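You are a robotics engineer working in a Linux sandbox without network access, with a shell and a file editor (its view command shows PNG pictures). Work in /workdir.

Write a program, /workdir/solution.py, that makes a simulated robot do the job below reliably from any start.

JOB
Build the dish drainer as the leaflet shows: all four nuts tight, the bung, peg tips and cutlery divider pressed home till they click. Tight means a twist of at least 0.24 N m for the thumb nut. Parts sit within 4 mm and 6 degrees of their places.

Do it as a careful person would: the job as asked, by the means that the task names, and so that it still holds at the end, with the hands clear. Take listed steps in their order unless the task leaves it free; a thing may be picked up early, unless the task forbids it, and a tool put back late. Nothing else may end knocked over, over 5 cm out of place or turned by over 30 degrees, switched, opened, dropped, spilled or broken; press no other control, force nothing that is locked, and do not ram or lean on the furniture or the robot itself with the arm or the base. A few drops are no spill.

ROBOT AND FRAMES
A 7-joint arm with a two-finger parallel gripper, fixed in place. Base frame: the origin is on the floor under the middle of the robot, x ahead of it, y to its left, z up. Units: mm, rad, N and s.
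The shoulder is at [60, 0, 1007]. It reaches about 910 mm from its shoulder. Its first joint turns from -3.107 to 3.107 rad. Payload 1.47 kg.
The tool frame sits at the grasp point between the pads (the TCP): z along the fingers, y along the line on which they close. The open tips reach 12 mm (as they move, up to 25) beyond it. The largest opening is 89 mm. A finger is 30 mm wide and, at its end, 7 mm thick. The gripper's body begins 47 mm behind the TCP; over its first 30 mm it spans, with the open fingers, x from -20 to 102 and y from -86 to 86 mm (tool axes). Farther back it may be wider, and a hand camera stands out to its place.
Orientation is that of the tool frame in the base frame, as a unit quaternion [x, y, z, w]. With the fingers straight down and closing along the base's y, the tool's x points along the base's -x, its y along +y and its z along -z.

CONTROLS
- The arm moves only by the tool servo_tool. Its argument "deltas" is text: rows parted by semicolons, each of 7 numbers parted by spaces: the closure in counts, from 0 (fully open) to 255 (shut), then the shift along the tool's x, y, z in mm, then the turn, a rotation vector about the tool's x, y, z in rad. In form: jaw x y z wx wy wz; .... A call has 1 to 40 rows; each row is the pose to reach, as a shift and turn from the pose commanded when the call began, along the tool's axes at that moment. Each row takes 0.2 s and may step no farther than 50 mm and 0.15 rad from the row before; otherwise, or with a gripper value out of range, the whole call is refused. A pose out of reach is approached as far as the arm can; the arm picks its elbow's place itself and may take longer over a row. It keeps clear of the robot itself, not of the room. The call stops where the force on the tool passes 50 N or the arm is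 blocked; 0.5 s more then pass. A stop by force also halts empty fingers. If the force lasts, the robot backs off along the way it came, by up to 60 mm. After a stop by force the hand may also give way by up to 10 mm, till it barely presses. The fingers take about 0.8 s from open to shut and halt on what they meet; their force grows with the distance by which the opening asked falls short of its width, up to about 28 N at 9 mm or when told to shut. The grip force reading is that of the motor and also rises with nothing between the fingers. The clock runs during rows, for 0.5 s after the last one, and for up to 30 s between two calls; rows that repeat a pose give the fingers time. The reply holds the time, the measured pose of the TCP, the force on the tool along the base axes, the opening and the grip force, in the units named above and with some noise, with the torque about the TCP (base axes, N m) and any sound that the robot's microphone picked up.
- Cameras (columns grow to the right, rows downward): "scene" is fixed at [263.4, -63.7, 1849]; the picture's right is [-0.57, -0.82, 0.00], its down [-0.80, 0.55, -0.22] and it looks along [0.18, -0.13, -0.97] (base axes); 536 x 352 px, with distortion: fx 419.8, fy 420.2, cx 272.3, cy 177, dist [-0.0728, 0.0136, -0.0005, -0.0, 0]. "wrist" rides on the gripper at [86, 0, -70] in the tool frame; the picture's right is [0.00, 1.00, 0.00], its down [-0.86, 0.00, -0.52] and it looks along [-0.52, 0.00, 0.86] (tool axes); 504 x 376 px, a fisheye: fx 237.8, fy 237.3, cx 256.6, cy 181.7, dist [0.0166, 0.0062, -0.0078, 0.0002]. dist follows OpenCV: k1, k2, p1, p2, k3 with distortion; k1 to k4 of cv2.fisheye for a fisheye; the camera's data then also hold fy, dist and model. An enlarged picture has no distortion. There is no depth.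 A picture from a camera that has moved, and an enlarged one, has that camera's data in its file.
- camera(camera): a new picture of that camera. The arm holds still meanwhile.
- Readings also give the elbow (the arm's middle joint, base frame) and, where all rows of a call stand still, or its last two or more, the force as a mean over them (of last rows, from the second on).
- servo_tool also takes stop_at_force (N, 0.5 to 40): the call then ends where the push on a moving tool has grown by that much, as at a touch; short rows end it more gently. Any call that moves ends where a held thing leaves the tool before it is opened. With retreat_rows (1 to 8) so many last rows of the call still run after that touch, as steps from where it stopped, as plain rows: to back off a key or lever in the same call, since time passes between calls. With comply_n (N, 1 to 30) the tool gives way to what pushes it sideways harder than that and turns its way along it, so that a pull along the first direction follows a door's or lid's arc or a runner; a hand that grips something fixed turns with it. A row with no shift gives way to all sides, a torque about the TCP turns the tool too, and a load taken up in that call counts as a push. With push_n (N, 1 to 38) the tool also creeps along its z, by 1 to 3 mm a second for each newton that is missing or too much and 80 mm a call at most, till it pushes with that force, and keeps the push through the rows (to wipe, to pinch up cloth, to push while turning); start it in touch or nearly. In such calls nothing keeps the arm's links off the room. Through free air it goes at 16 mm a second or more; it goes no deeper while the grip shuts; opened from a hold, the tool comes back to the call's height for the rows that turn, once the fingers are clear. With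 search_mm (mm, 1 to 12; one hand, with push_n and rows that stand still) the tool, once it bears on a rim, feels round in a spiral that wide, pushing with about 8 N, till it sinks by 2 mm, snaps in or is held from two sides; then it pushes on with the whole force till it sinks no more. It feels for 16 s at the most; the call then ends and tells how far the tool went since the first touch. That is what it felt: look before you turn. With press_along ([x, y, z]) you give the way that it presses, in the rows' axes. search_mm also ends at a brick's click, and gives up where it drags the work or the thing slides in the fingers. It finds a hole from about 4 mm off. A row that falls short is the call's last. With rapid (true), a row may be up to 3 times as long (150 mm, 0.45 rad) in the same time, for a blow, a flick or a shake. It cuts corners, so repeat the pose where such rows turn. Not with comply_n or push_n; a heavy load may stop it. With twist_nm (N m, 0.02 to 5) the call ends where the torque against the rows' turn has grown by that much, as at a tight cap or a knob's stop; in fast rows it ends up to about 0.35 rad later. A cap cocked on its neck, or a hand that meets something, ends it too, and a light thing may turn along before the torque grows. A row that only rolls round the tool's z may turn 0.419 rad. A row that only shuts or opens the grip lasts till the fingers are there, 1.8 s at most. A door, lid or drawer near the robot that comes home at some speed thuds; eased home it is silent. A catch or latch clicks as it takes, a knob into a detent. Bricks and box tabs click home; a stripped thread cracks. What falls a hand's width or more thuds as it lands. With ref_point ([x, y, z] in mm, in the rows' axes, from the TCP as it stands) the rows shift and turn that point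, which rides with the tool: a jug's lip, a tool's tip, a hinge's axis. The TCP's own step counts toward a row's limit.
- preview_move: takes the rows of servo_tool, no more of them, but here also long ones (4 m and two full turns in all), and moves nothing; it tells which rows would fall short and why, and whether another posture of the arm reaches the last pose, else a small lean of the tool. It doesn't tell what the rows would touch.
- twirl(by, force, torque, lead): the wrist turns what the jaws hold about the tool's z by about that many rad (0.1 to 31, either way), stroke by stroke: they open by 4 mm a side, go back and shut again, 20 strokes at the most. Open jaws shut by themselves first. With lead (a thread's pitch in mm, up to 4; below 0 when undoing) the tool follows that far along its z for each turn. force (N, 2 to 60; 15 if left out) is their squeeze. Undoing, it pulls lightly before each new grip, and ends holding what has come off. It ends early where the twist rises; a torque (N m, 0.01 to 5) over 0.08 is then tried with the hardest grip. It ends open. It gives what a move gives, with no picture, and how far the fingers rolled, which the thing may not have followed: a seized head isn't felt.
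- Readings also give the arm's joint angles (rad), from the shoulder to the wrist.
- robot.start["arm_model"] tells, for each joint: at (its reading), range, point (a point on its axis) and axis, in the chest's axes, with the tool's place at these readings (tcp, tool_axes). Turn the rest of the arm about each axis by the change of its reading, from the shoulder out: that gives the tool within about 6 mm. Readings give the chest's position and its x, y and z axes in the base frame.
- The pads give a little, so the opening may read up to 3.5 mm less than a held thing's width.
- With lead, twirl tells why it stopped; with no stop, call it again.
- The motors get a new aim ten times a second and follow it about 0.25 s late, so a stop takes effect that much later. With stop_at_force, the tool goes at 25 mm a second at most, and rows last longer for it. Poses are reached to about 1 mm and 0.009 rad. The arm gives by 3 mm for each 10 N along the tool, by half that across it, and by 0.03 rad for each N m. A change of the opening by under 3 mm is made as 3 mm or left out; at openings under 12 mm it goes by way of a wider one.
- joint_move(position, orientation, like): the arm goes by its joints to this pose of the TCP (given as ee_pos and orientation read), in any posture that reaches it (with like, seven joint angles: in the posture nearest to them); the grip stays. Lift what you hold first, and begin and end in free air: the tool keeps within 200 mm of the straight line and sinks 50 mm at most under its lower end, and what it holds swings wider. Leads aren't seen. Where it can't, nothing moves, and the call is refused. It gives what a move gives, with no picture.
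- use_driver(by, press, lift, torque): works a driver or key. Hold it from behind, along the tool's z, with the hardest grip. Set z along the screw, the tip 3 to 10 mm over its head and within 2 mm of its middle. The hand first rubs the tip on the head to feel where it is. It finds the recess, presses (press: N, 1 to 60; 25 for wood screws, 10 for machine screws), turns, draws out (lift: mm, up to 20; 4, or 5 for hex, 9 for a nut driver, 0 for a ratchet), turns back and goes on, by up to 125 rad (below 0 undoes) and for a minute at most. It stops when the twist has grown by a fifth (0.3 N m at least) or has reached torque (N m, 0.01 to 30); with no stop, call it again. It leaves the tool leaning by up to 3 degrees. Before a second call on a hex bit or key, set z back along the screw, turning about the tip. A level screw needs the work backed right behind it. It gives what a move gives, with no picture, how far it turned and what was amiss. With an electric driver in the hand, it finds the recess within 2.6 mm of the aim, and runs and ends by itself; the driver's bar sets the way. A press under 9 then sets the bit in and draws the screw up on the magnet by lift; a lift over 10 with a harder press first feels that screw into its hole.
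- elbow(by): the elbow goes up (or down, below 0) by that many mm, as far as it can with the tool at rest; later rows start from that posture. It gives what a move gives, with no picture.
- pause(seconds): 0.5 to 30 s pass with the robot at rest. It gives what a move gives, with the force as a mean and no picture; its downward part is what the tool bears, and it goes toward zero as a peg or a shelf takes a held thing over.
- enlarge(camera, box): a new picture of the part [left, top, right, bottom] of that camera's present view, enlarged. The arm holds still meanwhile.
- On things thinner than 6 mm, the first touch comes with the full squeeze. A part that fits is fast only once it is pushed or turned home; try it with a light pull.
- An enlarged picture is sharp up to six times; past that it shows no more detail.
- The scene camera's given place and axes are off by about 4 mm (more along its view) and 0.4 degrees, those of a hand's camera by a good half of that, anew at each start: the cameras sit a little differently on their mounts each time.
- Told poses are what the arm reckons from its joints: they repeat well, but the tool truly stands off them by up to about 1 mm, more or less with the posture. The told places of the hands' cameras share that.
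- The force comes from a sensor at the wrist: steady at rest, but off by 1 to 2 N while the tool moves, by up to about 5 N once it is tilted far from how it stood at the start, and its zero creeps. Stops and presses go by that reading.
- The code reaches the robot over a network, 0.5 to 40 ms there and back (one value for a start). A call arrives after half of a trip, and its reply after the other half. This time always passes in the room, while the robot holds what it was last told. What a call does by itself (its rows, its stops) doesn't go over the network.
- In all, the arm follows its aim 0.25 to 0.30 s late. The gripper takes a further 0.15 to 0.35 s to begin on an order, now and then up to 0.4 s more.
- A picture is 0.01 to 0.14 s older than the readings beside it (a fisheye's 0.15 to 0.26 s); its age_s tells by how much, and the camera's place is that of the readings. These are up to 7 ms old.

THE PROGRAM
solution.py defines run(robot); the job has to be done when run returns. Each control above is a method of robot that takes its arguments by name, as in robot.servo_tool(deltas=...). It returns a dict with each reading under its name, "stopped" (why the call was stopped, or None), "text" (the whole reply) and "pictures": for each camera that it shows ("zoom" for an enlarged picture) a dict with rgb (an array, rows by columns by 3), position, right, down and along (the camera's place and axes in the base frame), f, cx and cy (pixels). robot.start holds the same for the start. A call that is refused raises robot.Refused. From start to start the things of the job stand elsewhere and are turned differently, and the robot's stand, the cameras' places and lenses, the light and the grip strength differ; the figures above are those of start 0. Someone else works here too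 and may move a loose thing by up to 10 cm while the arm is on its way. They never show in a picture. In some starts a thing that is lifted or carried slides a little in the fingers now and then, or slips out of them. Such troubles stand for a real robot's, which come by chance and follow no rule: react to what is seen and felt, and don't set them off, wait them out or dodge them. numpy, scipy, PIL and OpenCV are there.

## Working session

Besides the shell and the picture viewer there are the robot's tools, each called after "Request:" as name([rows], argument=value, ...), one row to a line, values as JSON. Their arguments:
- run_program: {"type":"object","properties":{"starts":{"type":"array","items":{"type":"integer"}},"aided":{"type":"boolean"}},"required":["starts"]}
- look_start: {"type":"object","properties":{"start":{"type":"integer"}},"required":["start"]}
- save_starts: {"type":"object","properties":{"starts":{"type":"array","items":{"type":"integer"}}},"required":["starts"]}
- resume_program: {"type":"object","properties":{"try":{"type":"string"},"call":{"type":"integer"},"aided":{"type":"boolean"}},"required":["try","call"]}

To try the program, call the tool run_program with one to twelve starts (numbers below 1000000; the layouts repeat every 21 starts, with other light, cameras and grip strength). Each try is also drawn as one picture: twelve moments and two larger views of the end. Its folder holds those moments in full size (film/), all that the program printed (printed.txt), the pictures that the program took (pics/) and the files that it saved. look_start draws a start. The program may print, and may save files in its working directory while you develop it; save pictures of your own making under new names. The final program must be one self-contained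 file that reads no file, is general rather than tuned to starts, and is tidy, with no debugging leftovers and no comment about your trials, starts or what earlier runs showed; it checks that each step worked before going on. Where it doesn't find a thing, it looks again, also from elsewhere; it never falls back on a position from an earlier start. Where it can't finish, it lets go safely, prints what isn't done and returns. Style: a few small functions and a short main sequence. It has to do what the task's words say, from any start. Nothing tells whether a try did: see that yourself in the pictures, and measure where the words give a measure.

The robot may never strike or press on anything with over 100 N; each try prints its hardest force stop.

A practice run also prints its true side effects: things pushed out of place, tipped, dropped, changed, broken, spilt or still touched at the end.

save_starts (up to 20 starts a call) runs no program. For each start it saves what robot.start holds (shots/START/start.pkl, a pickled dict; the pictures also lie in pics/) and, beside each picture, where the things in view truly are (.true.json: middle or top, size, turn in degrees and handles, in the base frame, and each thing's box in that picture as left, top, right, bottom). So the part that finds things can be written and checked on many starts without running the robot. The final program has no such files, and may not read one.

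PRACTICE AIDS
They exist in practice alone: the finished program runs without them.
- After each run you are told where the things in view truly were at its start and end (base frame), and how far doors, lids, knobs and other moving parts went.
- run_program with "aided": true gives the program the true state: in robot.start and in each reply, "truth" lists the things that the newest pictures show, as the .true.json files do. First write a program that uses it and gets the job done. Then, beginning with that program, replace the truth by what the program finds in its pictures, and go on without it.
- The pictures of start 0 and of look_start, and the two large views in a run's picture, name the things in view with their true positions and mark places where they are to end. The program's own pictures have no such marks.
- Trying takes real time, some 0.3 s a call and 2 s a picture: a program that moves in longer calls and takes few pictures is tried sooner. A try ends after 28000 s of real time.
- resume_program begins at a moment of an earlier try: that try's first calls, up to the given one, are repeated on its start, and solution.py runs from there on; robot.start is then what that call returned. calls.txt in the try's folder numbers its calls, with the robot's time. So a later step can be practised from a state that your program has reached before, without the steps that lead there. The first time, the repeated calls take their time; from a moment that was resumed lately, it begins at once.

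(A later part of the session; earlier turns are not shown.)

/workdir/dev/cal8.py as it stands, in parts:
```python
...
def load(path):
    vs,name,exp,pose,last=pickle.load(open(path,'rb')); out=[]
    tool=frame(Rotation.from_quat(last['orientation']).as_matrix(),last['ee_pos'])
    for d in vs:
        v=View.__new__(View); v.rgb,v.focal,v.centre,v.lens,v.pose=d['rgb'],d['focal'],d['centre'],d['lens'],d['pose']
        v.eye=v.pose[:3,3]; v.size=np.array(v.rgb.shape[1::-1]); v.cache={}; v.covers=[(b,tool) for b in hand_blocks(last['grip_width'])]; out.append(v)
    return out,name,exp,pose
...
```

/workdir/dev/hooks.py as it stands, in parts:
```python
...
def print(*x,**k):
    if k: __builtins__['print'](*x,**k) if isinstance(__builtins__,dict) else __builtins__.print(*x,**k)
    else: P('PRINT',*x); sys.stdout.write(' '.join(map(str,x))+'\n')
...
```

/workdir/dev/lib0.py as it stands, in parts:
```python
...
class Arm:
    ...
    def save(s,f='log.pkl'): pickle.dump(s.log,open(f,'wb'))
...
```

Request:
run_program(starts=[176,177,178,179,180,181,182,183,184,185,186,187])

```text
start 176: the program ran to its end; ended at 1228 s after 765 calls; force stops 0; side effects: none; picture: runs/062_start176/film.png
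truly, at the start (base frame, mm): dish drainer base middle [459.0, -183.0, 761.0], turned -89.0 degrees; bamboo rail middle [422.0, 5.0, 749.0], turned 0.0 degrees; bamboo rail middle [531.0, 55.0, 749.0], turned -175.0 degrees; plate hoop middle [416.0, -448.0, 795.0], turned -92.0 degrees; plate hoop middle [414.0, -484.0, 795.0], turned -92.0 degrees; plate hoop middle [413.0, -520.0, 795.0], turned -92.0 degrees; plate hoop middle [411.0, -551.0, 795.0], turned -92.0 degrees; plate hoop middle [410.0, -592.0, 795.0], turned -92.0 degrees; glass peg middle [515.0, -462.0, 801.0], turned -92.0 degrees; glass peg middle [513.0, -522.0, 801.0], turned -92.0 degrees; glass peg middle [510.0, -582.0, 801.0], turned -92.0 degrees; cutlery cup middle [473.0, 187.0, 790.0], turned 100.0 degrees; drain bung middle [239.0, -481.0, 753.0], turned -88.0 degrees; thumb nut middle [259.0, -314.0, 748.0], turned -94.0 degrees; thumb nut middle [294.0, 73.0, 748.0], turned 115.0 degrees; thumb nut middle [237.0, -234.0, 748.0], turned 104.0 degrees
truly, at the end (base frame, mm): dish drainer base middle [459.0, -183.0, 761.0], turned -89.0 degrees; bamboo rail middle [381.0, -184.0, 762.0], turned -89.0 degrees; bamboo rail middle [471.0, -183.0, 762.0], turned 91.0 degrees; plate hoop middle [426.0, -148.0, 804.0], turned -89.0 degrees; plate hoop middle [425.0, -112.0, 804.0], turned -89.0 degrees; plate hoop middle [427.0, -184.0, 804.0], turned -89.0 degrees; plate hoop middle [428.0, -255.0, 804.0], turned -89.0 degrees; plate hoop middle [427.0, -219.0, 804.0], turned -89.0 degrees; glass peg middle [531.0, -64.0, 810.0], turned -44.0 degrees; glass peg middle [533.0, -135.0, 810.0], turned -74.0 degrees; glass peg middle [534.0, -207.0, 810.0], turned -103.0 degrees;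 cutlery cup middle [536.0, -286.0, 803.0], turned 27.0 degrees; drain bung middle [426.0, -201.0, 767.0], turned -42.0 degrees; thumb nut middle [379.0, -64.0, 779.0], turned -56.0 degrees; thumb nut middle [469.0, -62.0, 779.0], turned -142.0 degrees; thumb nut middle [473.0, -302.0, 779.0], turned 131.0 degrees
trying again: the nut slipped out of the fingers
trying again: the nut is not as it was
trying again: the hoop did not go in

start 177: the program ran to its end; ended at 1157 s after 740 calls; force stops 0; side effects: none; picture: runs/062_start177/film.png
truly, at the start (base frame, mm): dish drainer base middle [527.0, 320.0, 761.0], turned -49.0 degrees; bamboo rail middle [382.0, 463.0, 749.0], turned 47.0 degrees; bamboo rail middle [277.0, 471.0, 749.0], turned 38.0 degrees; plate hoop middle [623.0, 65.0, 795.0], turned -37.0 degrees; plate hoop middle [652.0, 44.0, 795.0], turned -37.0 degrees; plate hoop middle [680.0, 22.0, 795.0], turned -37.0 degrees; plate hoop middle [705.0, 3.0, 795.0], turned -37.0 degrees; plate hoop middle [738.0, -21.0, 795.0], turned -37.0 degrees; glass peg middle [691.0, 139.0, 801.0], turned -37.0 degrees; glass peg middle [739.0, 103.0, 801.0], turned -37.0 degrees; glass peg middle [787.0, 67.0, 801.0], turned -37.0 degrees; cutlery cup middle [191.0, 528.0, 790.0], turned 0.0 degrees; drain bung middle [609.0, -80.0, 753.0], turned 54.0 degrees; thumb nut middle [291.0, 281.0, 748.0], turned 80.0 degrees; thumb nut middle [459.0, 148.0, 748.0], turned -115.0 degrees; thumb nut middle [509.0, 82.0, 748.0], turned 56.0 degrees
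truly, at the end (base frame, mm): dish drainer base middle [526.0, 319.0, 761.0], turned -49.0 degrees; bamboo rail middle [535.0, 327.0, 762.0], turned -49.0 degrees; bamboo rail middle [467.0, 267.0, 762.0], turned -49.0 degrees; plate hoop middle [502.0, 296.0, 804.0], turned -49.0 degrees; plate hoop middle [478.0, 324.0, 804.0], turned -49.0 degrees; plate hoop middle [548.0, 245.0, 804.0], turned -49.0 degrees; plate hoop middle [524.0, 272.0, 804.0], turned -49.0 degrees; plate hoop middle [455.0, 350.0, 804.0], turned -49.0 degrees; glass peg middle [504.0, 456.0, 810.0], turned 12.0 degrees; glass peg middle [552.0, 402.0, 810.0], turned -33.0 degrees; glass peg middle [599.0, 349.0, 810.0], turned -49.0 degrees; cutlery cup middle [652.0, 287.0, 803.0], turned -78.0 degrees; drain bung middle [513.0, 283.0, 767.0], turned -160.0 degrees; thumb nut middle [456.0, 417.0, 779.0], turned 114.0 degrees; thumb nut middle [547.0, 177.0, 779.0], turned -127.0 degrees; thumb nut middle [614.0, 236.0, 779.0], turned 46.0 degrees
trying again: the rail is not as it was

start 178: the program ran to its end; ended at 1122 s after 726 calls; force stops 0; side effects: none; picture: runs/062_start178/film.png
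truly, at the start (base frame, mm): dish drainer base middle [463.0, -190.0, 761.0], turned -87.0 degrees; bamboo rail middle [481.0, 3.0, 749.0], turned -1.0 degrees; bamboo rail middle [477.0, 107.0, 749.0], turned -6.0 degrees; plate hoop middle [393.0, -461.0, 795.0], turned -87.0 degrees; plate hoop middle [394.0, -497.0, 795.0], turned -87.0 degrees; plate hoop middle [396.0, -533.0, 795.0], turned -87.0 degrees; plate hoop middle [398.0, -564.0, 795.0], turned -87.0 degrees; plate hoop middle [400.0, -605.0, 795.0], turned -87.0 degrees; glass peg middle [493.0, -466.0, 801.0], turned -87.0 degrees; glass peg middle [496.0, -526.0, 801.0], turned -87.0 degrees; glass peg middle [499.0, -585.0, 801.0], turned -87.0 degrees; cutlery cup middle [423.0, 203.0, 790.0], turned -143.0 degrees; drain bung middle [397.0, -665.0, 753.0], turned -26.0 degrees; thumb nut middle [281.0, -165.0, 748.0], turned -163.0 degrees; thumb nut middle [300.0, -386.0, 748.0], turned -49.0 degrees; thumb nut middle [280.0, -60.0, 748.0], turned 33.0 degrees
truly, at the end (base frame, mm): dish drainer base middle [462.0, -190.0, 761.0], turned -86.0 degrees; bamboo rail middle [474.0, -189.0, 762.0], turned -86.0 degrees; bamboo rail middle [384.0, -195.0, 762.0], turned -86.0 degrees; plate hoop middle [427.0, -156.0, 804.0], turned -86.0 degrees; plate hoop middle [424.0, -121.0, 804.0], turned -86.0 degrees; plate hoop middle [429.0, -193.0, 804.0], turned -86.0 degrees; plate hoop middle [434.0, -263.0, 804.0], turned -86.0 degrees; plate hoop middle [431.0, -227.0, 804.0], turned -86.0 degrees; glass peg middle [533.0, -139.0, 810.0], turned -87.0 degrees; glass peg middle [529.0, -67.0, 810.0], turned -42.0 degrees; glass peg middle [538.0, -211.0, 810.0], turned -71.0 degrees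; cutlery cup middle [542.0, -291.0, 803.0], turned 135.0 degrees; drain bung middle [430.0, -210.0, 767.0], turned 38.0 degrees; thumb nut middle [391.0, -315.0, 779.0], turned 132.0 degrees; thumb nut middle [481.0, -309.0, 779.0], turned -50.0 degrees; thumb nut middle [376.0, -75.0, 779.0], turned 16.0 degrees
trying again: the hoop has moved in the fingers

start 179: the program ran to its end; ended at 1118 s after 700 calls; force stops 0; side effects: none; picture: runs/062_start179/film.png
truly, at the start (base frame, mm): dish drainer base middle [499.0, -117.0, 761.0], turned -90.0 degrees; bamboo rail middle [544.0, 107.0, 749.0], turned -178.0 degrees; bamboo rail middle [311.0, 274.0, 749.0], turned 92.0 degrees; plate hoop middle [451.0, -423.0, 795.0], turned -96.0 degrees; plate hoop middle [447.0, -459.0, 795.0], turned -96.0 degrees; plate hoop middle [444.0, -495.0, 795.0], turned -96.0 degrees; plate hoop middle [441.0, -526.0, 795.0], turned -96.0 degrees; plate hoop middle [437.0, -567.0, 795.0], turned -96.0 degrees; glass peg middle [549.0, -443.0, 801.0], turned -96.0 degrees; glass peg middle [544.0, -502.0, 801.0], turned -96.0 degrees; glass peg middle [538.0, -562.0, 801.0], turned -96.0 degrees; cutlery cup middle [416.0, 211.0, 790.0], turned -5.0 degrees; drain bung middle [329.0, -185.0, 753.0], turned 169.0 degrees; thumb nut middle [303.0, -45.0, 748.0], turned 43.0 degrees; thumb nut middle [314.0, -367.0, 748.0], turned 133.0 degrees; thumb nut middle [414.0, -313.0, 748.0], turned -122.0 degrees
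truly, at the end (base frame, mm): dish drainer base middle [497.0, -117.0, 761.0], turned -90.0 degrees; bamboo rail middle [509.0, -117.0, 762.0], turned 90.0 degrees; bamboo rail middle [419.0, -117.0, 762.0], turned -90.0 degrees; plate hoop middle [465.0, -117.0, 804.0], turned -89.0 degrees; plate hoop middle [465.0, -80.0, 804.0], turned -90.0 degrees; plate hoop middle [465.0, -188.0, 804.0], turned -90.0 degrees; plate hoop middle [464.0, -152.0, 804.0], turned -90.0 degrees; plate hoop middle [465.0, -46.0, 804.0], turned -90.0 degrees; glass peg middle [571.0, 1.0, 810.0], turned -30.0 degrees; glass peg middle [571.0, -71.0, 810.0], turned -75.0 degrees; glass peg middle [572.0, -143.0, 810.0], turned -106.0 degrees; cutlery cup middle [572.0, -222.0, 803.0], turned -80.0 degrees; drain bung middle [464.0, -135.0, 767.0], turned -176.0 degrees; thumb nut middle [509.0, 3.0, 779.0], turned 52.0 degrees; thumb nut middle [419.0, -237.0, 779.0], turned 171.0 degrees; thumb nut middle [509.0, -237.0, 779.0], turned 158.0 degrees

start 180: the program ran to its end; ended at 1141 s after 738 calls; force stops 0; side effects: none; picture: runs/062_start180/film.png
truly, at the start (base frame, mm): dish drainer base middle [473.0, 411.0, 761.0], turned -53.0 degrees; bamboo rail middle [246.0, 495.0, 749.0], turned -143.0 degrees; bamboo rail middle [226.0, 629.0, 749.0], turned 56.0 degrees; plate hoop middle [597.0, 155.0, 795.0], turned -42.0 degrees; plate hoop middle [623.0, 131.0, 795.0], turned -42.0 degrees; plate hoop middle [650.0, 107.0, 795.0], turned -42.0 degrees; plate hoop middle [673.0, 86.0, 795.0], turned -42.0 degrees; plate hoop middle [703.0, 58.0, 795.0], turned -42.0 degrees; glass peg middle [671.0, 223.0, 801.0], turned -42.0 degrees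; glass peg middle [716.0, 182.0, 801.0], turned -42.0 degrees; glass peg middle [760.0, 142.0, 801.0], turned -42.0 degrees; cutlery cup middle [20.0, 637.0, 790.0], turned 66.0 degrees; drain bung middle [503.0, 50.0, 753.0], turned -8.0 degrees; thumb nut middle [258.0, 363.0, 748.0], turned -63.0 degrees; thumb nut middle [470.0, 176.0, 748.0], turned 123.0 degrees; thumb nut middle [381.0, 229.0, 748.0], turned 155.0 degrees
truly, at the end (base frame, mm): dish drainer base middle [473.0, 409.0, 761.0], turned -53.0 degrees; bamboo rail middle [482.0, 417.0, 762.0], turned -53.0 degrees; bamboo rail middle [410.0, 363.0, 762.0], turned 127.0 degrees; plate hoop middle [447.0, 390.0, 804.0], turned -52.0 degrees; plate hoop middle [424.0, 418.0, 804.0], turned -52.0 degrees; plate hoop middle [490.0, 332.0, 804.0], turned -52.0 degrees; plate hoop middle [468.0, 361.0, 804.0], turned -52.0 degrees; plate hoop middle [402.0, 447.0, 804.0], turned -52.0 degrees; glass peg middle [504.0, 491.0, 810.0], turned 22.0 degrees; glass peg middle [461.0, 548.0, 810.0], turned 23.0 degrees; glass peg middle [548.0, 434.0, 810.0], turned 23.0 degrees; cutlery cup middle [595.0, 370.0, 803.0], turned -32.0 degrees; drain bung middle [457.0, 375.0, 767.0], turned 59.0 degrees; thumb nut middle [410.0, 512.0, 779.0], turned -79.0 degrees; thumb nut middle [483.0, 267.0, 779.0], turned 106.0 degrees; thumb nut middle [555.0, 321.0, 779.0], turned 158.0 degrees

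start 181: the program ran to its end; ended at 1203 s after 787 calls; force stops 0; side effects: none; picture: runs/062_start181/film.png
truly, at the start (base frame, mm): dish drainer base middle [466.0, 335.0, 761.0], turned -45.0 degrees; bamboo rail middle [317.0, 470.0, 749.0], turned 47.0 degrees; bamboo rail middle [230.0, 529.0, 749.0], turned 35.0 degrees; plate hoop middle [615.0, 109.0, 795.0], turned -52.0 degrees; plate hoop middle [638.0, 81.0, 795.0], turned -52.0 degrees; plate hoop middle [660.0, 53.0, 795.0], turned -52.0 degrees; plate hoop middle [679.0, 28.0, 795.0], turned -52.0 degrees; plate hoop middle [705.0, -4.0, 795.0], turned -52.0 degrees; glass peg middle [700.0, 164.0, 801.0], turned -52.0 degrees; glass peg middle [737.0, 117.0, 801.0], turned -52.0 degrees; glass peg middle [774.0, 69.0, 801.0], turned -52.0 degrees; cutlery cup middle [190.0, 629.0, 790.0], turned -149.0 degrees; drain bung middle [363.0, 121.0, 753.0], turned -159.0 degrees; thumb nut middle [536.0, 126.0, 748.0], turned -54.0 degrees; thumb nut middle [313.0, 166.0, 748.0], turned -66.0 degrees; thumb nut middle [305.0, 232.0, 748.0], turned 73.0 degrees
truly, at the end (base frame, mm): dish drainer base middle [465.0, 334.0, 761.0], turned -45.0 degrees; bamboo rail middle [474.0, 343.0, 762.0], turned -45.0 degrees; bamboo rail middle [410.0, 279.0, 762.0], turned -45.0 degrees; plate hoop middle [442.0, 311.0, 804.0], turned -44.0 degrees; plate hoop middle [417.0, 337.0, 804.0], turned -45.0 degrees; plate hoop middle [494.0, 261.0, 804.0], turned -45.0 degrees; plate hoop middle [468.0, 286.0, 804.0], turned -45.0 degrees; plate hoop middle [391.0, 362.0, 804.0], turned -45.0 degrees; glass peg middle [434.0, 470.0, 810.0], turned 16.0 degrees; glass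 peg middle [485.0, 420.0, 810.0], turned 17.0 degrees; glass peg middle [537.0, 369.0, 810.0], turned -14.0 degrees; cutlery cup middle [593.0, 312.0, 803.0], turned 124.0 degrees; drain bung middle [455.0, 298.0, 767.0], turned -143.0 degrees; thumb nut middle [496.0, 194.0, 779.0], turned -167.0 degrees; thumb nut middle [325.0, 363.0, 779.0], turned -58.0 degrees; thumb nut middle [388.0, 427.0, 779.0], turned 66.0 degrees
trying again: the rail slipped out of the fingers
trying again: the cup has moved in the fingers

start 182: the program ran to its end; ended at 1098 s after 721 calls; force stops 0; side effects: none; picture: runs/062_start182/film.png
truly, at the start (base frame, mm): dish drainer base middle [457.0, 316.0, 761.0], turned -45.0 degrees; bamboo rail middle [262.0, 384.0, 749.0], turned -134.0 degrees; bamboo rail middle [60.0, 590.0, 749.0], turned 124.0 degrees; plate hoop middle [645.0, 91.0, 795.0], turned -53.0 degrees; plate hoop middle [667.0, 62.0, 795.0], turned -53.0 degrees; plate hoop middle [689.0, 34.0, 795.0], turned -53.0 degrees; plate hoop middle [708.0, 9.0, 795.0], turned -53.0 degrees; plate hoop middle [732.0, -23.0, 795.0], turned -53.0 degrees; glass peg middle [730.0, 144.0, 801.0], turned -53.0 degrees; glass peg middle [767.0, 96.0, 801.0], turned -53.0 degrees; glass peg middle [803.0, 49.0, 801.0], turned -53.0 degrees; cutlery cup middle [376.0, 622.0, 790.0], turned 32.0 degrees; drain bung middle [636.0, 198.0, 753.0], turned -74.0 degrees; thumb nut middle [315.0, 215.0, 748.0], turned -37.0 degrees; thumb nut middle [513.0, 76.0, 748.0], turned 132.0 degrees; thumb nut middle [430.0, 35.0, 748.0], turned 29.0 degrees
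truly, at the end (base frame, mm): dish drainer base middle [457.0, 315.0, 761.0], turned -45.0 degrees; bamboo rail middle [465.0, 324.0, 762.0], turned 135.0 degrees; bamboo rail middle [401.0, 260.0, 762.0], turned -45.0 degrees; plate hoop middle [433.0, 292.0, 804.0], turned -45.0 degrees; plate hoop middle [410.0, 317.0, 804.0], turned -45.0 degrees; plate hoop middle [484.0, 241.0, 804.0], turned -45.0 degrees; plate hoop middle [459.0, 267.0, 804.0], turned -45.0 degrees; plate hoop middle [383.0, 343.0, 804.0], turned -45.0 degrees; glass peg middle [427.0, 451.0, 810.0], turned 15.0 degrees; glass peg middle [477.0, 400.0, 810.0], turned 0.0 degrees; glass peg middle [528.0, 349.0, 810.0], turned -15.0 degrees; cutlery cup middle [584.0, 292.0, 803.0], turned -29.0 degrees; drain bung middle [446.0, 279.0, 767.0], turned -73.0 degrees; thumb nut middle [381.0, 409.0, 779.0], turned -45.0 degrees; thumb nut middle [486.0, 175.0, 779.0], turned 123.0 degrees; thumb nut middle [550.0, 238.0, 779.0], turned -20.0 degrees
trying again: the nut is not as it was

start 183: the program ran to its end; ended at 1180 s after 744 calls; force stops 0; side effects: none; picture: runs/062_start183/film.png
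truly, at the start (base frame, mm): dish drainer base middle [540.0, -102.0, 761.0], turned -83.0 degrees; bamboo rail middle [421.0, 99.0, 749.0], turned 0.0 degrees; bamboo rail middle [519.0, 157.0, 749.0], turned -6.0 degrees; plate hoop middle [502.0, -340.0, 795.0], turned -94.0 degrees; plate hoop middle [500.0, -376.0, 795.0], turned -94.0 degrees; plate hoop middle [498.0, -412.0, 795.0], turned -94.0 degrees; plate hoop middle [496.0, -444.0, 795.0], turned -94.0 degrees; plate hoop middle [493.0, -484.0, 795.0], turned -94.0 degrees; glass peg middle [601.0, -357.0, 801.0], turned -94.0 degrees; glass peg middle [598.0, -416.0, 801.0], turned -94.0 degrees; glass peg middle [594.0, -476.0, 801.0], turned -94.0 degrees; cutlery cup middle [597.0, 325.0, 790.0], turned -132.0 degrees; drain bung middle [309.0, -414.0, 753.0], turned 22.0 degrees; thumb nut middle [361.0, 265.0, 748.0], turned -12.0 degrees; thumb nut middle [373.0, -93.0, 748.0], turned 160.0 degrees; thumb nut middle [345.0, -227.0, 748.0], turned 176.0 degrees
truly, at the end (base frame, mm): dish drainer base middle [539.0, -103.0, 761.0], turned -83.0 degrees; bamboo rail middle [461.0, -112.0, 762.0], turned -83.0 degrees; bamboo rail middle [550.0, -101.0, 762.0], turned -83.0 degrees; plate hoop middle [506.0, -106.0, 804.0], turned -83.0 degrees; plate hoop middle [501.0, -70.0, 804.0], turned -83.0 degrees; plate hoop middle [515.0, -178.0, 804.0], turned -83.0 degrees; plate hoop middle [510.0, -142.0, 804.0], turned -83.0 degrees; plate hoop middle [497.0, -35.0, 804.0], turned -83.0 degrees; glass peg middle [607.0, -48.0, 810.0], turned -98.0 degrees; glass peg middle [598.0, 24.0, 810.0], turned -23.0 degrees; glass peg middle [617.0, -120.0, 810.0], turned -98.0 degrees; cutlery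 cup middle [626.0, -199.0, 803.0], turned 160.0 degrees; drain bung middle [508.0, -125.0, 767.0], turned 74.0 degrees; thumb nut middle [476.0, -231.0, 779.0], turned -88.0 degrees; thumb nut middle [447.0, 7.0, 779.0], turned 177.0 degrees; thumb nut middle [565.0, -220.0, 779.0], turned -167.0 degrees

start 184: the program ran to its end; ended at 1168 s after 745 calls; force stops 0; side effects: none; picture: runs/062_start184/film.png
truly, at the start (base frame, mm): dish drainer base middle [478.0, 366.0, 761.0], turned -45.0 degrees; bamboo rail middle [274.0, 502.0, 749.0], turned 50.0 degrees; bamboo rail middle [137.0, 707.0, 749.0], turned 144.0 degrees; plate hoop middle [597.0, 141.0, 795.0], turned -45.0 degrees; plate hoop middle [623.0, 115.0, 795.0], turned -45.0 degrees; plate hoop middle [648.0, 90.0, 795.0], turned -45.0 degrees; plate hoop middle [670.0, 67.0, 795.0], turned -45.0 degrees; plate hoop middle [699.0, 39.0, 795.0], turned -45.0 degrees; glass peg middle [675.0, 204.0, 801.0], turned -45.0 degrees; glass peg middle [717.0, 162.0, 801.0], turned -45.0 degrees; glass peg middle [759.0, 119.0, 801.0], turned -45.0 degrees; cutlery cup middle [380.0, 739.0, 790.0], turned 114.0 degrees; drain bung middle [575.0, 6.0, 753.0], turned -129.0 degrees; thumb nut middle [355.0, 216.0, 748.0], turned -168.0 degrees; thumb nut middle [233.0, 374.0, 748.0], turned -41.0 degrees; thumb nut middle [470.0, 142.0, 748.0], turned -169.0 degrees
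truly, at the end (base frame, mm): dish drainer base middle [478.0, 365.0, 761.0], turned -45.0 degrees; bamboo rail middle [486.0, 373.0, 762.0], turned -45.0 degrees; bamboo rail middle [422.0, 310.0, 762.0], turned -45.0 degrees; plate hoop middle [454.0, 341.0, 804.0], turned -45.0 degrees; plate hoop middle [428.0, 367.0, 804.0], turned -46.0 degrees; plate hoop middle [505.0, 291.0, 804.0], turned -45.0 degrees; plate hoop middle [478.0, 318.0, 804.0], turned -46.0 degrees; plate hoop middle [403.0, 393.0, 804.0], turned -46.0 degrees; glass peg middle [498.0, 450.0, 810.0], turned 29.0 degrees; glass peg middle [447.0, 502.0, 810.0], turned 30.0 degrees; glass peg middle [549.0, 399.0, 810.0], turned -15.0 degrees; cutlery cup middle [605.0, 342.0, 803.0], turned 129.0 degrees; drain bung middle [467.0, 329.0, 767.0], turned 51.0 degrees; thumb nut middle [571.0, 289.0, 779.0], turned -174.0 degrees; thumb nut middle [402.0, 459.0, 779.0], turned -63.0 degrees; thumb nut middle [338.0, 395.0, 779.0], turned -145.0 degrees

start 185: the program ran to its end; ended at 1185 s after 775 calls; force stops 0; side effects: none; picture: runs/062_start185/film.png
truly, at the start (base frame, mm): dish drainer base middle [454.0, -186.0, 761.0], turned -89.0 degrees; bamboo rail middle [422.0, 5.0, 749.0], turned 0.0 degrees; bamboo rail middle [381.0, 95.0, 749.0], turned 3.0 degrees; plate hoop middle [384.0, -495.0, 795.0], turned -88.0 degrees; plate hoop middle [385.0, -531.0, 795.0], turned -88.0 degrees; plate hoop middle [387.0, -567.0, 795.0], turned -88.0 degrees; plate hoop middle [388.0, -598.0, 795.0], turned -88.0 degrees; plate hoop middle [390.0, -639.0, 795.0], turned -88.0 degrees; glass peg middle [484.0, -500.0, 801.0], turned -88.0 degrees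; glass peg middle [487.0, -560.0, 801.0], turned -88.0 degrees; glass peg middle [489.0, -620.0, 801.0], turned -88.0 degrees; cutlery cup middle [537.0, 180.0, 790.0], turned -70.0 degrees; drain bung middle [237.0, -687.0, 753.0], turned -8.0 degrees; thumb nut middle [250.0, -97.0, 748.0], turned -95.0 degrees; thumb nut middle [247.0, -256.0, 748.0], turned 44.0 degrees; thumb nut middle [262.0, -149.0, 748.0], turned 78.0 degrees
truly, at the end (base frame, mm): dish drainer base middle [453.0, -185.0, 761.0], turned -88.0 degrees; bamboo rail middle [465.0, -185.0, 762.0], turned -89.0 degrees; bamboo rail middle [376.0, -187.0, 762.0], turned -88.0 degrees; plate hoop middle [419.0, -152.0, 804.0], turned -88.0 degrees; plate hoop middle [418.0, -114.0, 804.0], turned -88.0 degrees; plate hoop middle [421.0, -222.0, 804.0], turned -88.0 degrees; plate hoop middle [420.0, -186.0, 804.0], turned -88.0 degrees; plate hoop middle [422.0, -257.0, 804.0], turned 92.0 degrees; glass peg middle [524.0, -66.0, 810.0], turned -44.0 degrees; glass peg middle [526.0, -137.0, 810.0], turned -73.0 degrees; glass peg middle [528.0, -209.0, 810.0], turned -89.0 degrees; cutlery cup middle [531.0, -289.0, 803.0], turned -128.0 degrees; drain bung middle [421.0, -204.0, 767.0], turned 38.0 degrees; thumb nut middle [372.0, -67.0, 779.0], turned -86.0 degrees; thumb nut middle [378.0, -307.0, 779.0], turned 55.0 degrees; thumb nut middle [462.0, -65.0, 779.0], turned 102.0 degrees
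trying again: the fingers missed the tip

start 186: the program ran to its end; ended at 1091 s after 728 calls; force stops 0; side effects: none; picture: runs/062_start186/film.png
truly, at the start (base frame, mm): dish drainer base middle [546.0, 94.0, 761.0], turned 91.0 degrees; bamboo rail middle [496.0, 296.0, 749.0], turned 6.0 degrees; bamboo rail middle [698.0, 394.0, 749.0], turned -6.0 degrees; plate hoop middle [608.0, -175.0, 795.0], turned -106.0 degrees; plate hoop middle [598.0, -210.0, 795.0], turned -106.0 degrees; plate hoop middle [588.0, -245.0, 795.0], turned -106.0 degrees; plate hoop middle [580.0, -275.0, 795.0], turned -106.0 degrees; plate hoop middle [569.0, -314.0, 795.0], turned -106.0 degrees; glass peg middle [701.0, -211.0, 801.0], turned -106.0 degrees; glass peg middle [685.0, -269.0, 801.0], turned -106.0 degrees; glass peg middle [669.0, -327.0, 801.0], turned -106.0 degrees; cutlery cup middle [347.0, 547.0, 790.0], turned -93.0 degrees; drain bung middle [321.0, -297.0, 753.0], turned -147.0 degrees; thumb nut middle [385.0, 179.0, 748.0], turned -125.0 degrees; thumb nut middle [507.0, 395.0, 748.0], turned 133.0 degrees; thumb nut middle [345.0, 28.0, 748.0], turned -95.0 degrees
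truly, at the end (base frame, mm): dish drainer base middle [544.0, 93.0, 761.0], turned 91.0 degrees; bamboo rail middle [533.0, 92.0, 762.0], turned 91.0 degrees; bamboo rail middle [623.0, 94.0, 762.0], turned 91.0 degrees; plate hoop middle [578.0, 92.0, 804.0], turned -89.0 degrees; plate hoop middle [578.0, 57.0, 804.0], turned -88.0 degrees; plate hoop middle [577.0, 165.0, 804.0], turned -89.0 degrees; plate hoop middle [577.0, 129.0, 804.0], turned -89.0 degrees; plate hoop middle [580.0, 21.0, 804.0], turned -89.0 degrees; glass peg middle [468.0, 117.0, 810.0], turned -44.0 degrees; glass peg middle [471.0, -26.0, 810.0], turned -29.0 degrees; glass peg middle [470.0, 45.0, 810.0], turned -30.0 degrees; cutlery cup middle [468.0, 197.0, 803.0], turned -109.0 degrees; drain bung middle [577.0, 111.0, 767.0], turned -85.0 degrees; thumb nut middle [625.0, -26.0, 779.0], turned -142.0 degrees; thumb nut middle [530.0, 212.0, 779.0], turned 97.0 degrees; thumb nut middle [535.0, -27.0, 779.0], turned -100.0 degrees
trying again: the nut did not go in

start 187: the program ran to its end; ended at 1080 s after 704 calls; force stops 0; side effects: none; picture: runs/062_start187/film.png
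truly, at the start (base frame, mm): dish drainer base middle [487.0, -31.0, 761.0], turned -90.0 degrees; bamboo rail middle [556.0, 182.0, 749.0], turned -4.0 degrees; bamboo rail middle [532.0, 278.0, 749.0], turned -11.0 degrees; plate hoop middle [609.0, -333.0, 795.0], turned -114.0 degrees; plate hoop middle [594.0, -366.0, 795.0], turned -114.0 degrees; plate hoop middle [579.0, -399.0, 795.0], turned -114.0 degrees; plate hoop middle [566.0, -427.0, 795.0], turned -114.0 degrees; plate hoop middle [549.0, -464.0, 795.0], turned -114.0 degrees; glass peg middle [696.0, -383.0, 801.0], turned -114.0 degrees; glass peg middle [671.0, -438.0, 801.0], turned -114.0 degrees; glass peg middle [646.0, -492.0, 801.0], turned -114.0 degrees; cutlery cup middle [488.0, 383.0, 790.0], turned 124.0 degrees; drain bung middle [666.0, -195.0, 753.0], turned -156.0 degrees; thumb nut middle [677.0, 82.0, 748.0], turned -5.0 degrees; thumb nut middle [307.0, -109.0, 748.0], turned -10.0 degrees; thumb nut middle [424.0, -275.0, 748.0], turned 109.0 degrees
truly, at the end (base frame, mm): dish drainer base middle [486.0, -32.0, 761.0], turned -90.0 degrees; bamboo rail middle [498.0, -31.0, 762.0], turned -90.0 degrees; bamboo rail middle [408.0, -32.0, 762.0], turned -90.0 degrees; plate hoop middle [453.0, -31.0, 804.0], turned -90.0 degrees; plate hoop middle [453.0, 5.0, 804.0], turned -90.0 degrees; plate hoop middle [453.0, -103.0, 804.0], turned -90.0 degrees; plate hoop middle [453.0, -68.0, 804.0], turned -90.0 degrees; plate hoop middle [453.0, 41.0, 804.0], turned -90.0 degrees; glass peg middle [561.0, 86.0, 810.0], turned -60.0 degrees; glass peg middle [561.0, 14.0, 810.0], turned -45.0 degrees; glass peg middle [561.0, -58.0, 810.0], turned -75.0 degrees; cutlery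 cup middle [560.0, -138.0, 803.0], turned 34.0 degrees; drain bung middle [453.0, -50.0, 767.0], turned -126.0 degrees; thumb nut middle [498.0, 88.0, 779.0], turned -57.0 degrees; thumb nut middle [498.0, -152.0, 779.0], turned 118.0 degrees; thumb nut middle [408.0, -152.0, 779.0], turned 163.0 degrees
trying again: the rail did not go in
```

```bash
cd /workdir && cmp solution.py backup/solution_062_clean.py && cmp solution.py runs/062_start176/solution.py && echo "clean, same as run" && python - <<'E'
import glob,cv2,numpy as np
ims=[]
for d in sorted(glob.glob('runs/062_start*')):
    im=cv2.imread(sorted(glob.glob(d+'/pics/*_wrist.png'))[-1])[0:300,60:450]
    im=cv2.resize((255*(im/255.)**0.8).astype(np.uint8),None,fx=1.15,fy=1.15,interpolation=cv2.INTER_CUBIC)
    cv2.putText(im,d[-3:],(4,20),0,0.7,(0,255,255),2); ims.append(im)
cv2.imwrite('dev/t.png',np.vstack([np.hstack(ims[i:i+4]) for i in range(0,12,4)]))
E
```

```text
clean, same as run
```

View /workdir/dev/t.png

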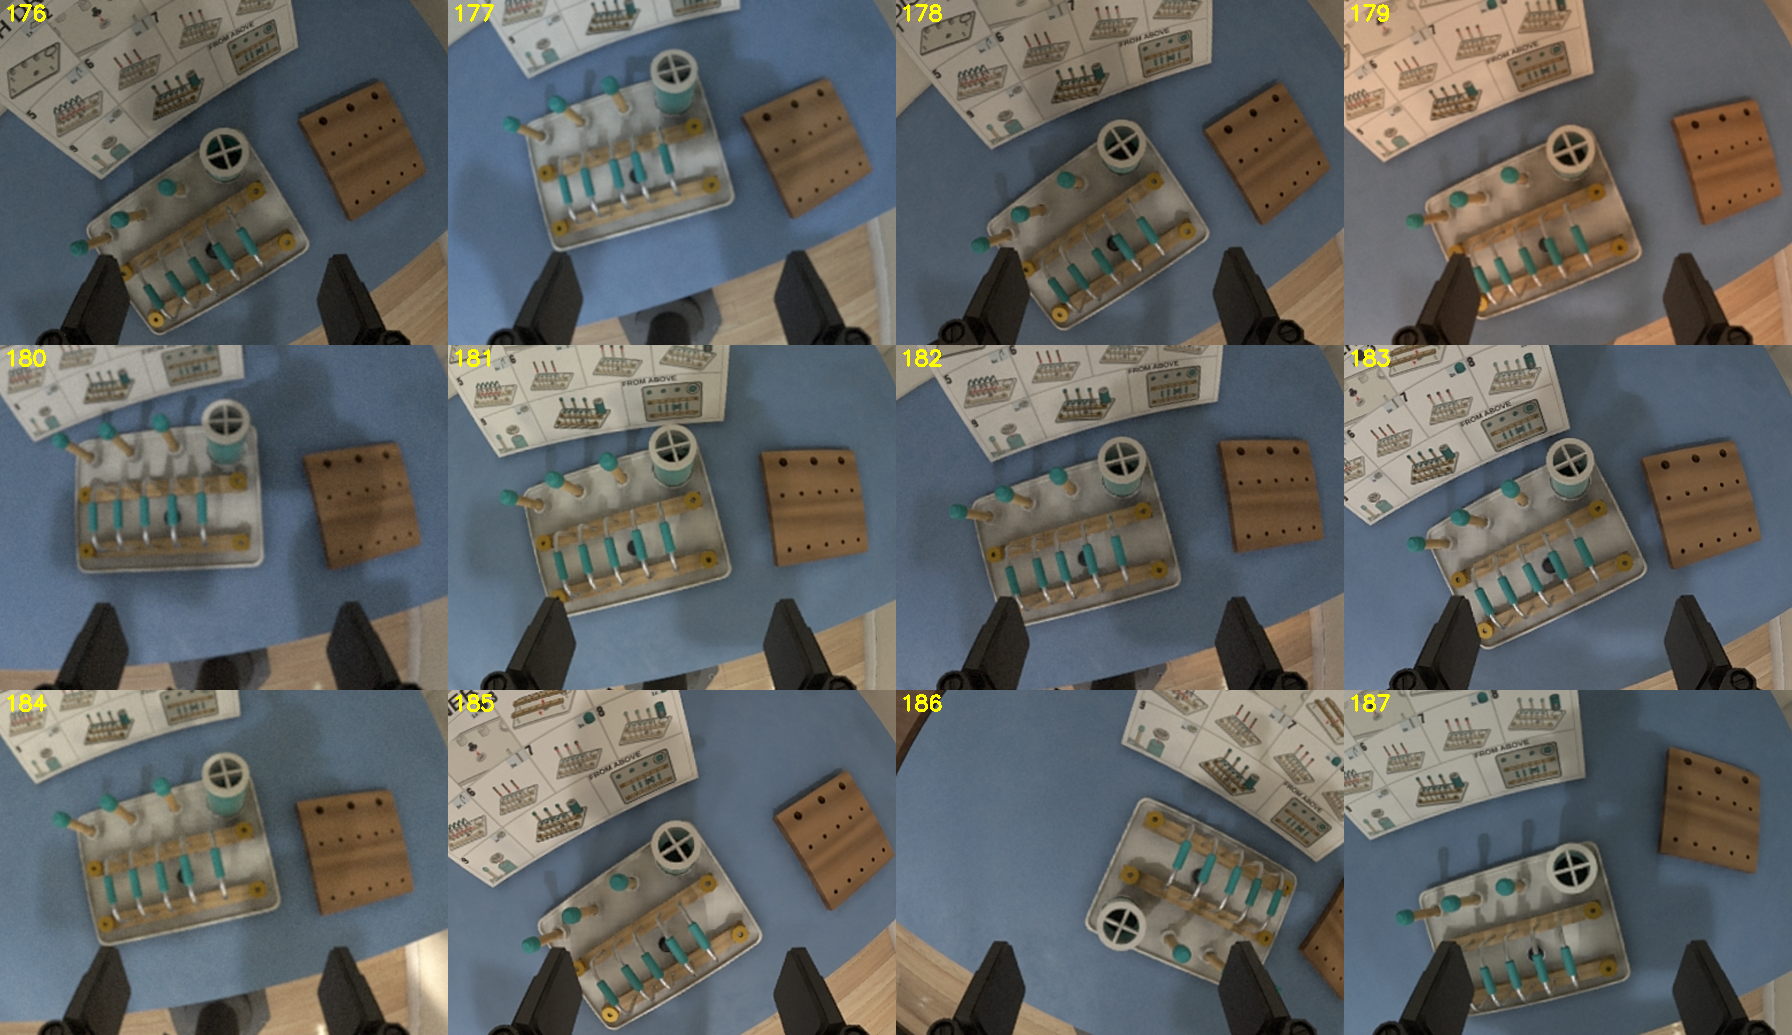

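```bash
cd /workdir && cmp solution.py backup/solution_062_clean.py && echo same && wc -l solution.py && ls runs | grep '^062' && ls runs/062_start182 runs/062_start182/film && tail -n 15 runs/062_start182/printed.txt && echo ---- && tail -n 15 runs/062_start186/printed.txt
```

```text
same
2022 solution.py
062_start176
062_start177
062_start178
062_start179
062_start180
062_start181
062_start182
062_start183
062_start184
062_start185
062_start186
062_start187
runs/062_start182:
calls.txt
film
film.png
pics
printed.txt
solution.py

runs/062_start182/film:
00_0s.png
01_60s.png
02_92s.png
03_140s.png
04_204s.png
05_286s.png
06_354s.png
07_491s.png
08_677s.png
09_886s.png
10_984s.png
11_1098s.png
trying again: the nut is not as it was
----
trying again: the nut did not go in
```

View /workdir/runs/062_start182/film.png

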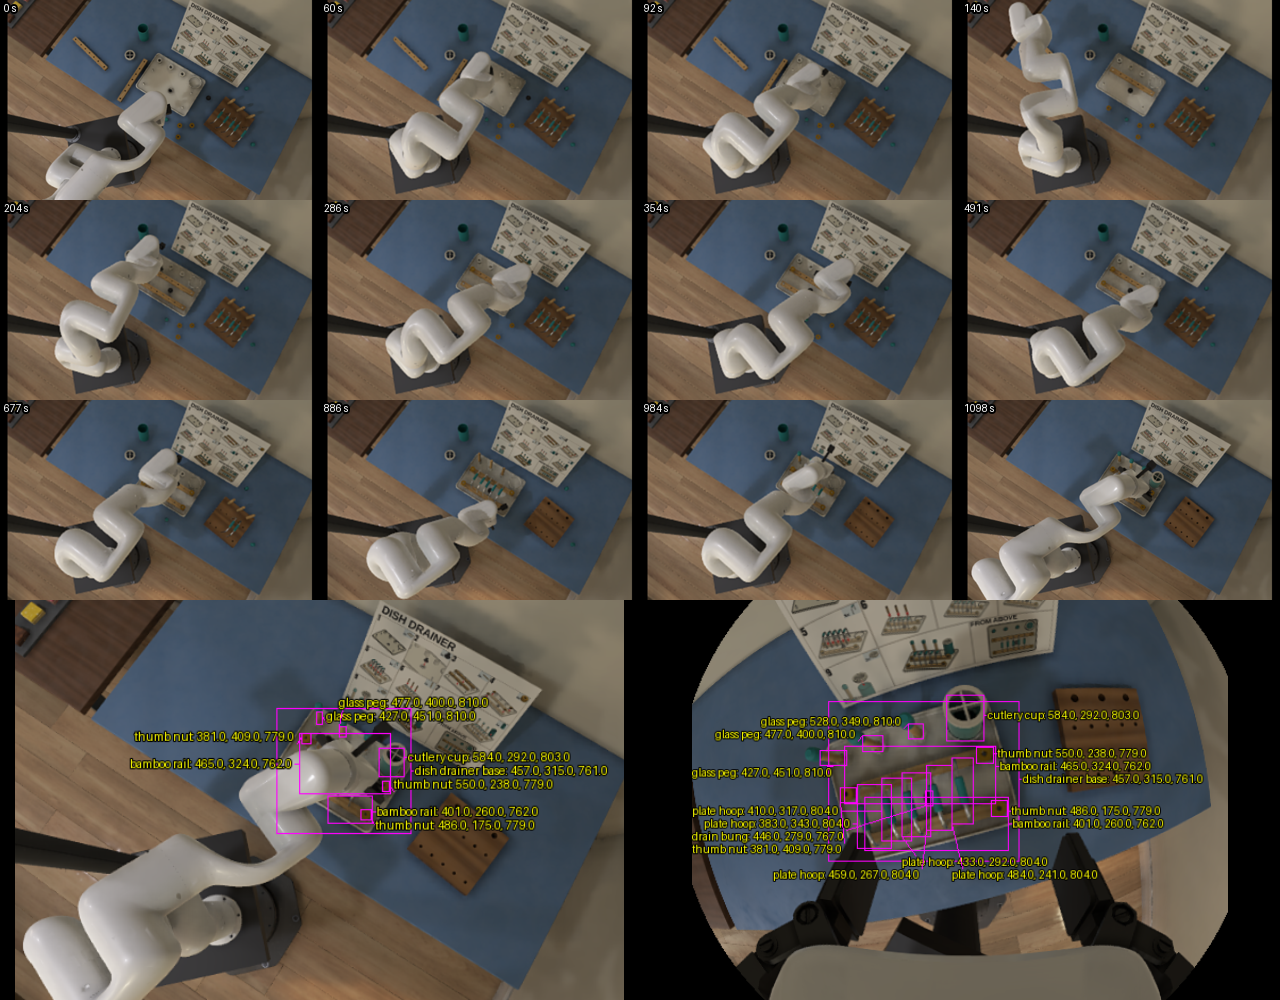

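View /workdir/runs/062_start186/film.png

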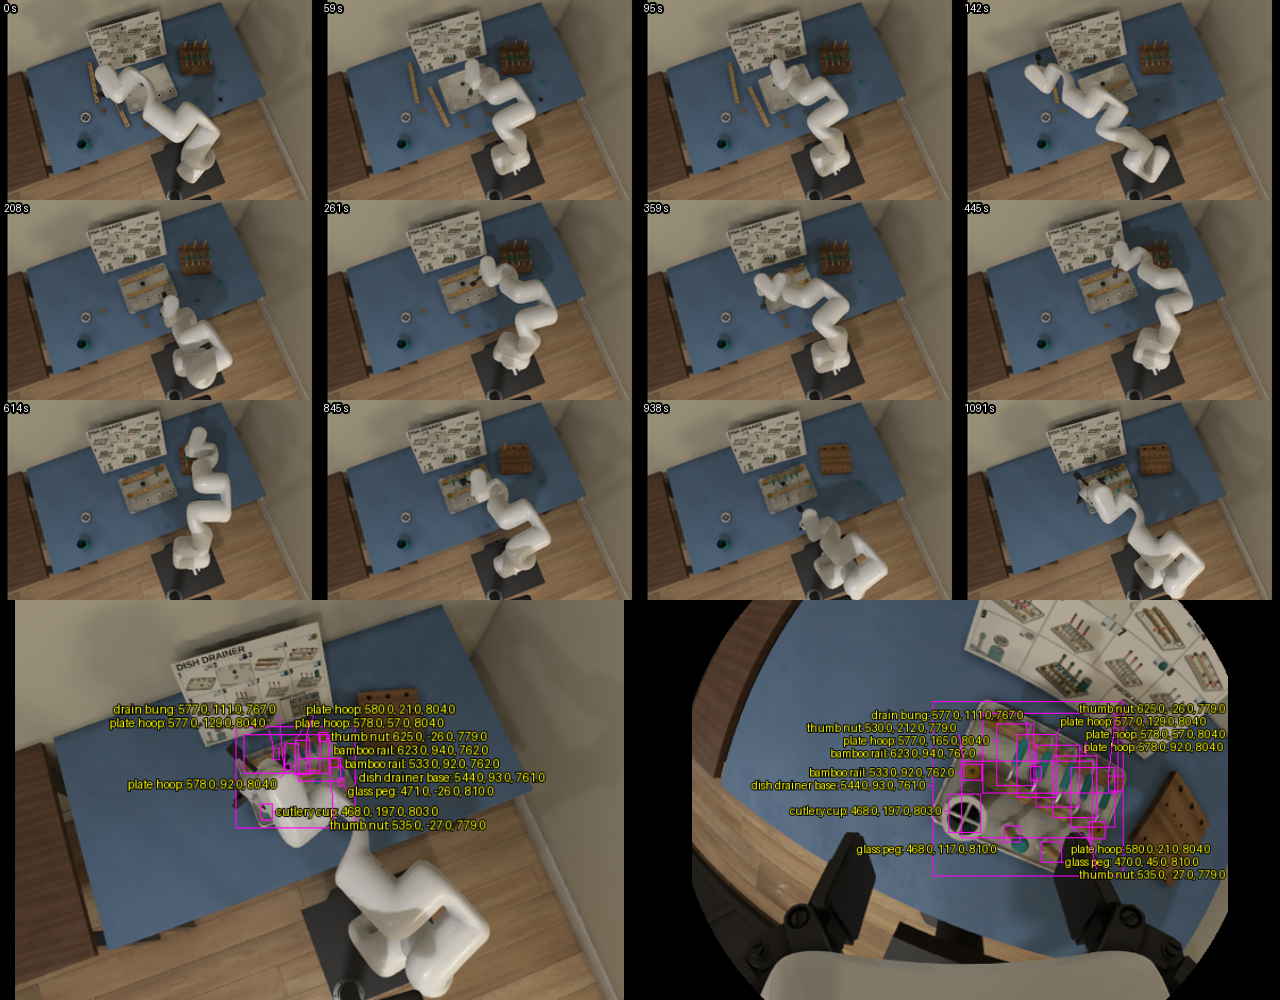

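```bash
cd /workdir && for s in 182 186; do echo == $s; grep -n -i twirl runs/062_start$s/calls.txt | cut -c1-220; ls runs/062_start$s/pics/*wrist.png | wc -l; done; tail -n 5 runs/062_start182/calls.txt | cut -c1-200
python3 - <<'E'
import glob, json, numpy as np, cv2
from PIL import Image
def best(run, P, n=3):
    out=[]
    fs=sorted(glob.glob(f'runs/{run}/pics/*wrist.png'))
    for f in fs[int(len(fs)*0.55):]:
        j=json.load(open(f[:-4]+'.json'))
        pos=np.array(j['position']); R=np.array([j['right'],j['down'],j['along']])
        q=R@(np.array(P)-pos)
        if q[2]<=0: continue
        K=np.array([[j['f'],0,j['cx']],[0,j.get('fy',j['f']),j['cy']],[0,0,1]],float)
        uv=cv2.fisheye.projectPoints(q.reshape(1,1,3),np.zeros(3),np.zeros(3),K,np.array(j['dist'],float))[0].ravel()
        if 60<uv[0]<444 and 45<uv[1]<230: out.append((f,uv,np.linalg.norm(q)))
    return out
rows=[]
for run,P in (('062_start182',[317,346,779]),('062_start186',[620,213,779])):
    c=best(run,P)
    print(run,[(f.split('/')[-1],int(d)) for f,uv,d in c])
    pick=c[-4:]
    t=[]
    for f,uv,d in pick:
        im=Image.open(f).convert('RGB').crop((int(uv[0]-45),int(uv[1]-45),int(uv[0]+45),int(uv[1]+45))).resize((300,300),Image.BICUBIC)
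        t.append(np.array(im))
    while len(t)<4: t.append(np.zeros((300,300,3),np.uint8))
    rows.append(np.hstack(t))
Image.fromarray(np.vstack(rows)).save('dev/hidden_nuts.png')
E
```

```text
== 182
61
== 186
61
717 1094.6 s enlarge
718 1095.5 s servo_tool
719 1097.5 s servo_tool
720 1098.5 s pause
721 1098.5 s camera
062_start182 [('426_wrist.png', 231), ('453_wrist.png', 309), ('480_wrist.png', 320), ('507_wrist.png', 337), ('534_wrist.png', 354)]
062_start186 [('368_wrist.png', 150), ('426_wrist.png', 278), ('453_wrist.png', 311), ('480_wrist.png', 296), ('506_wrist.png', 285), ('533_wrist.png', 277), ('780_wrist.png', 417)]
```

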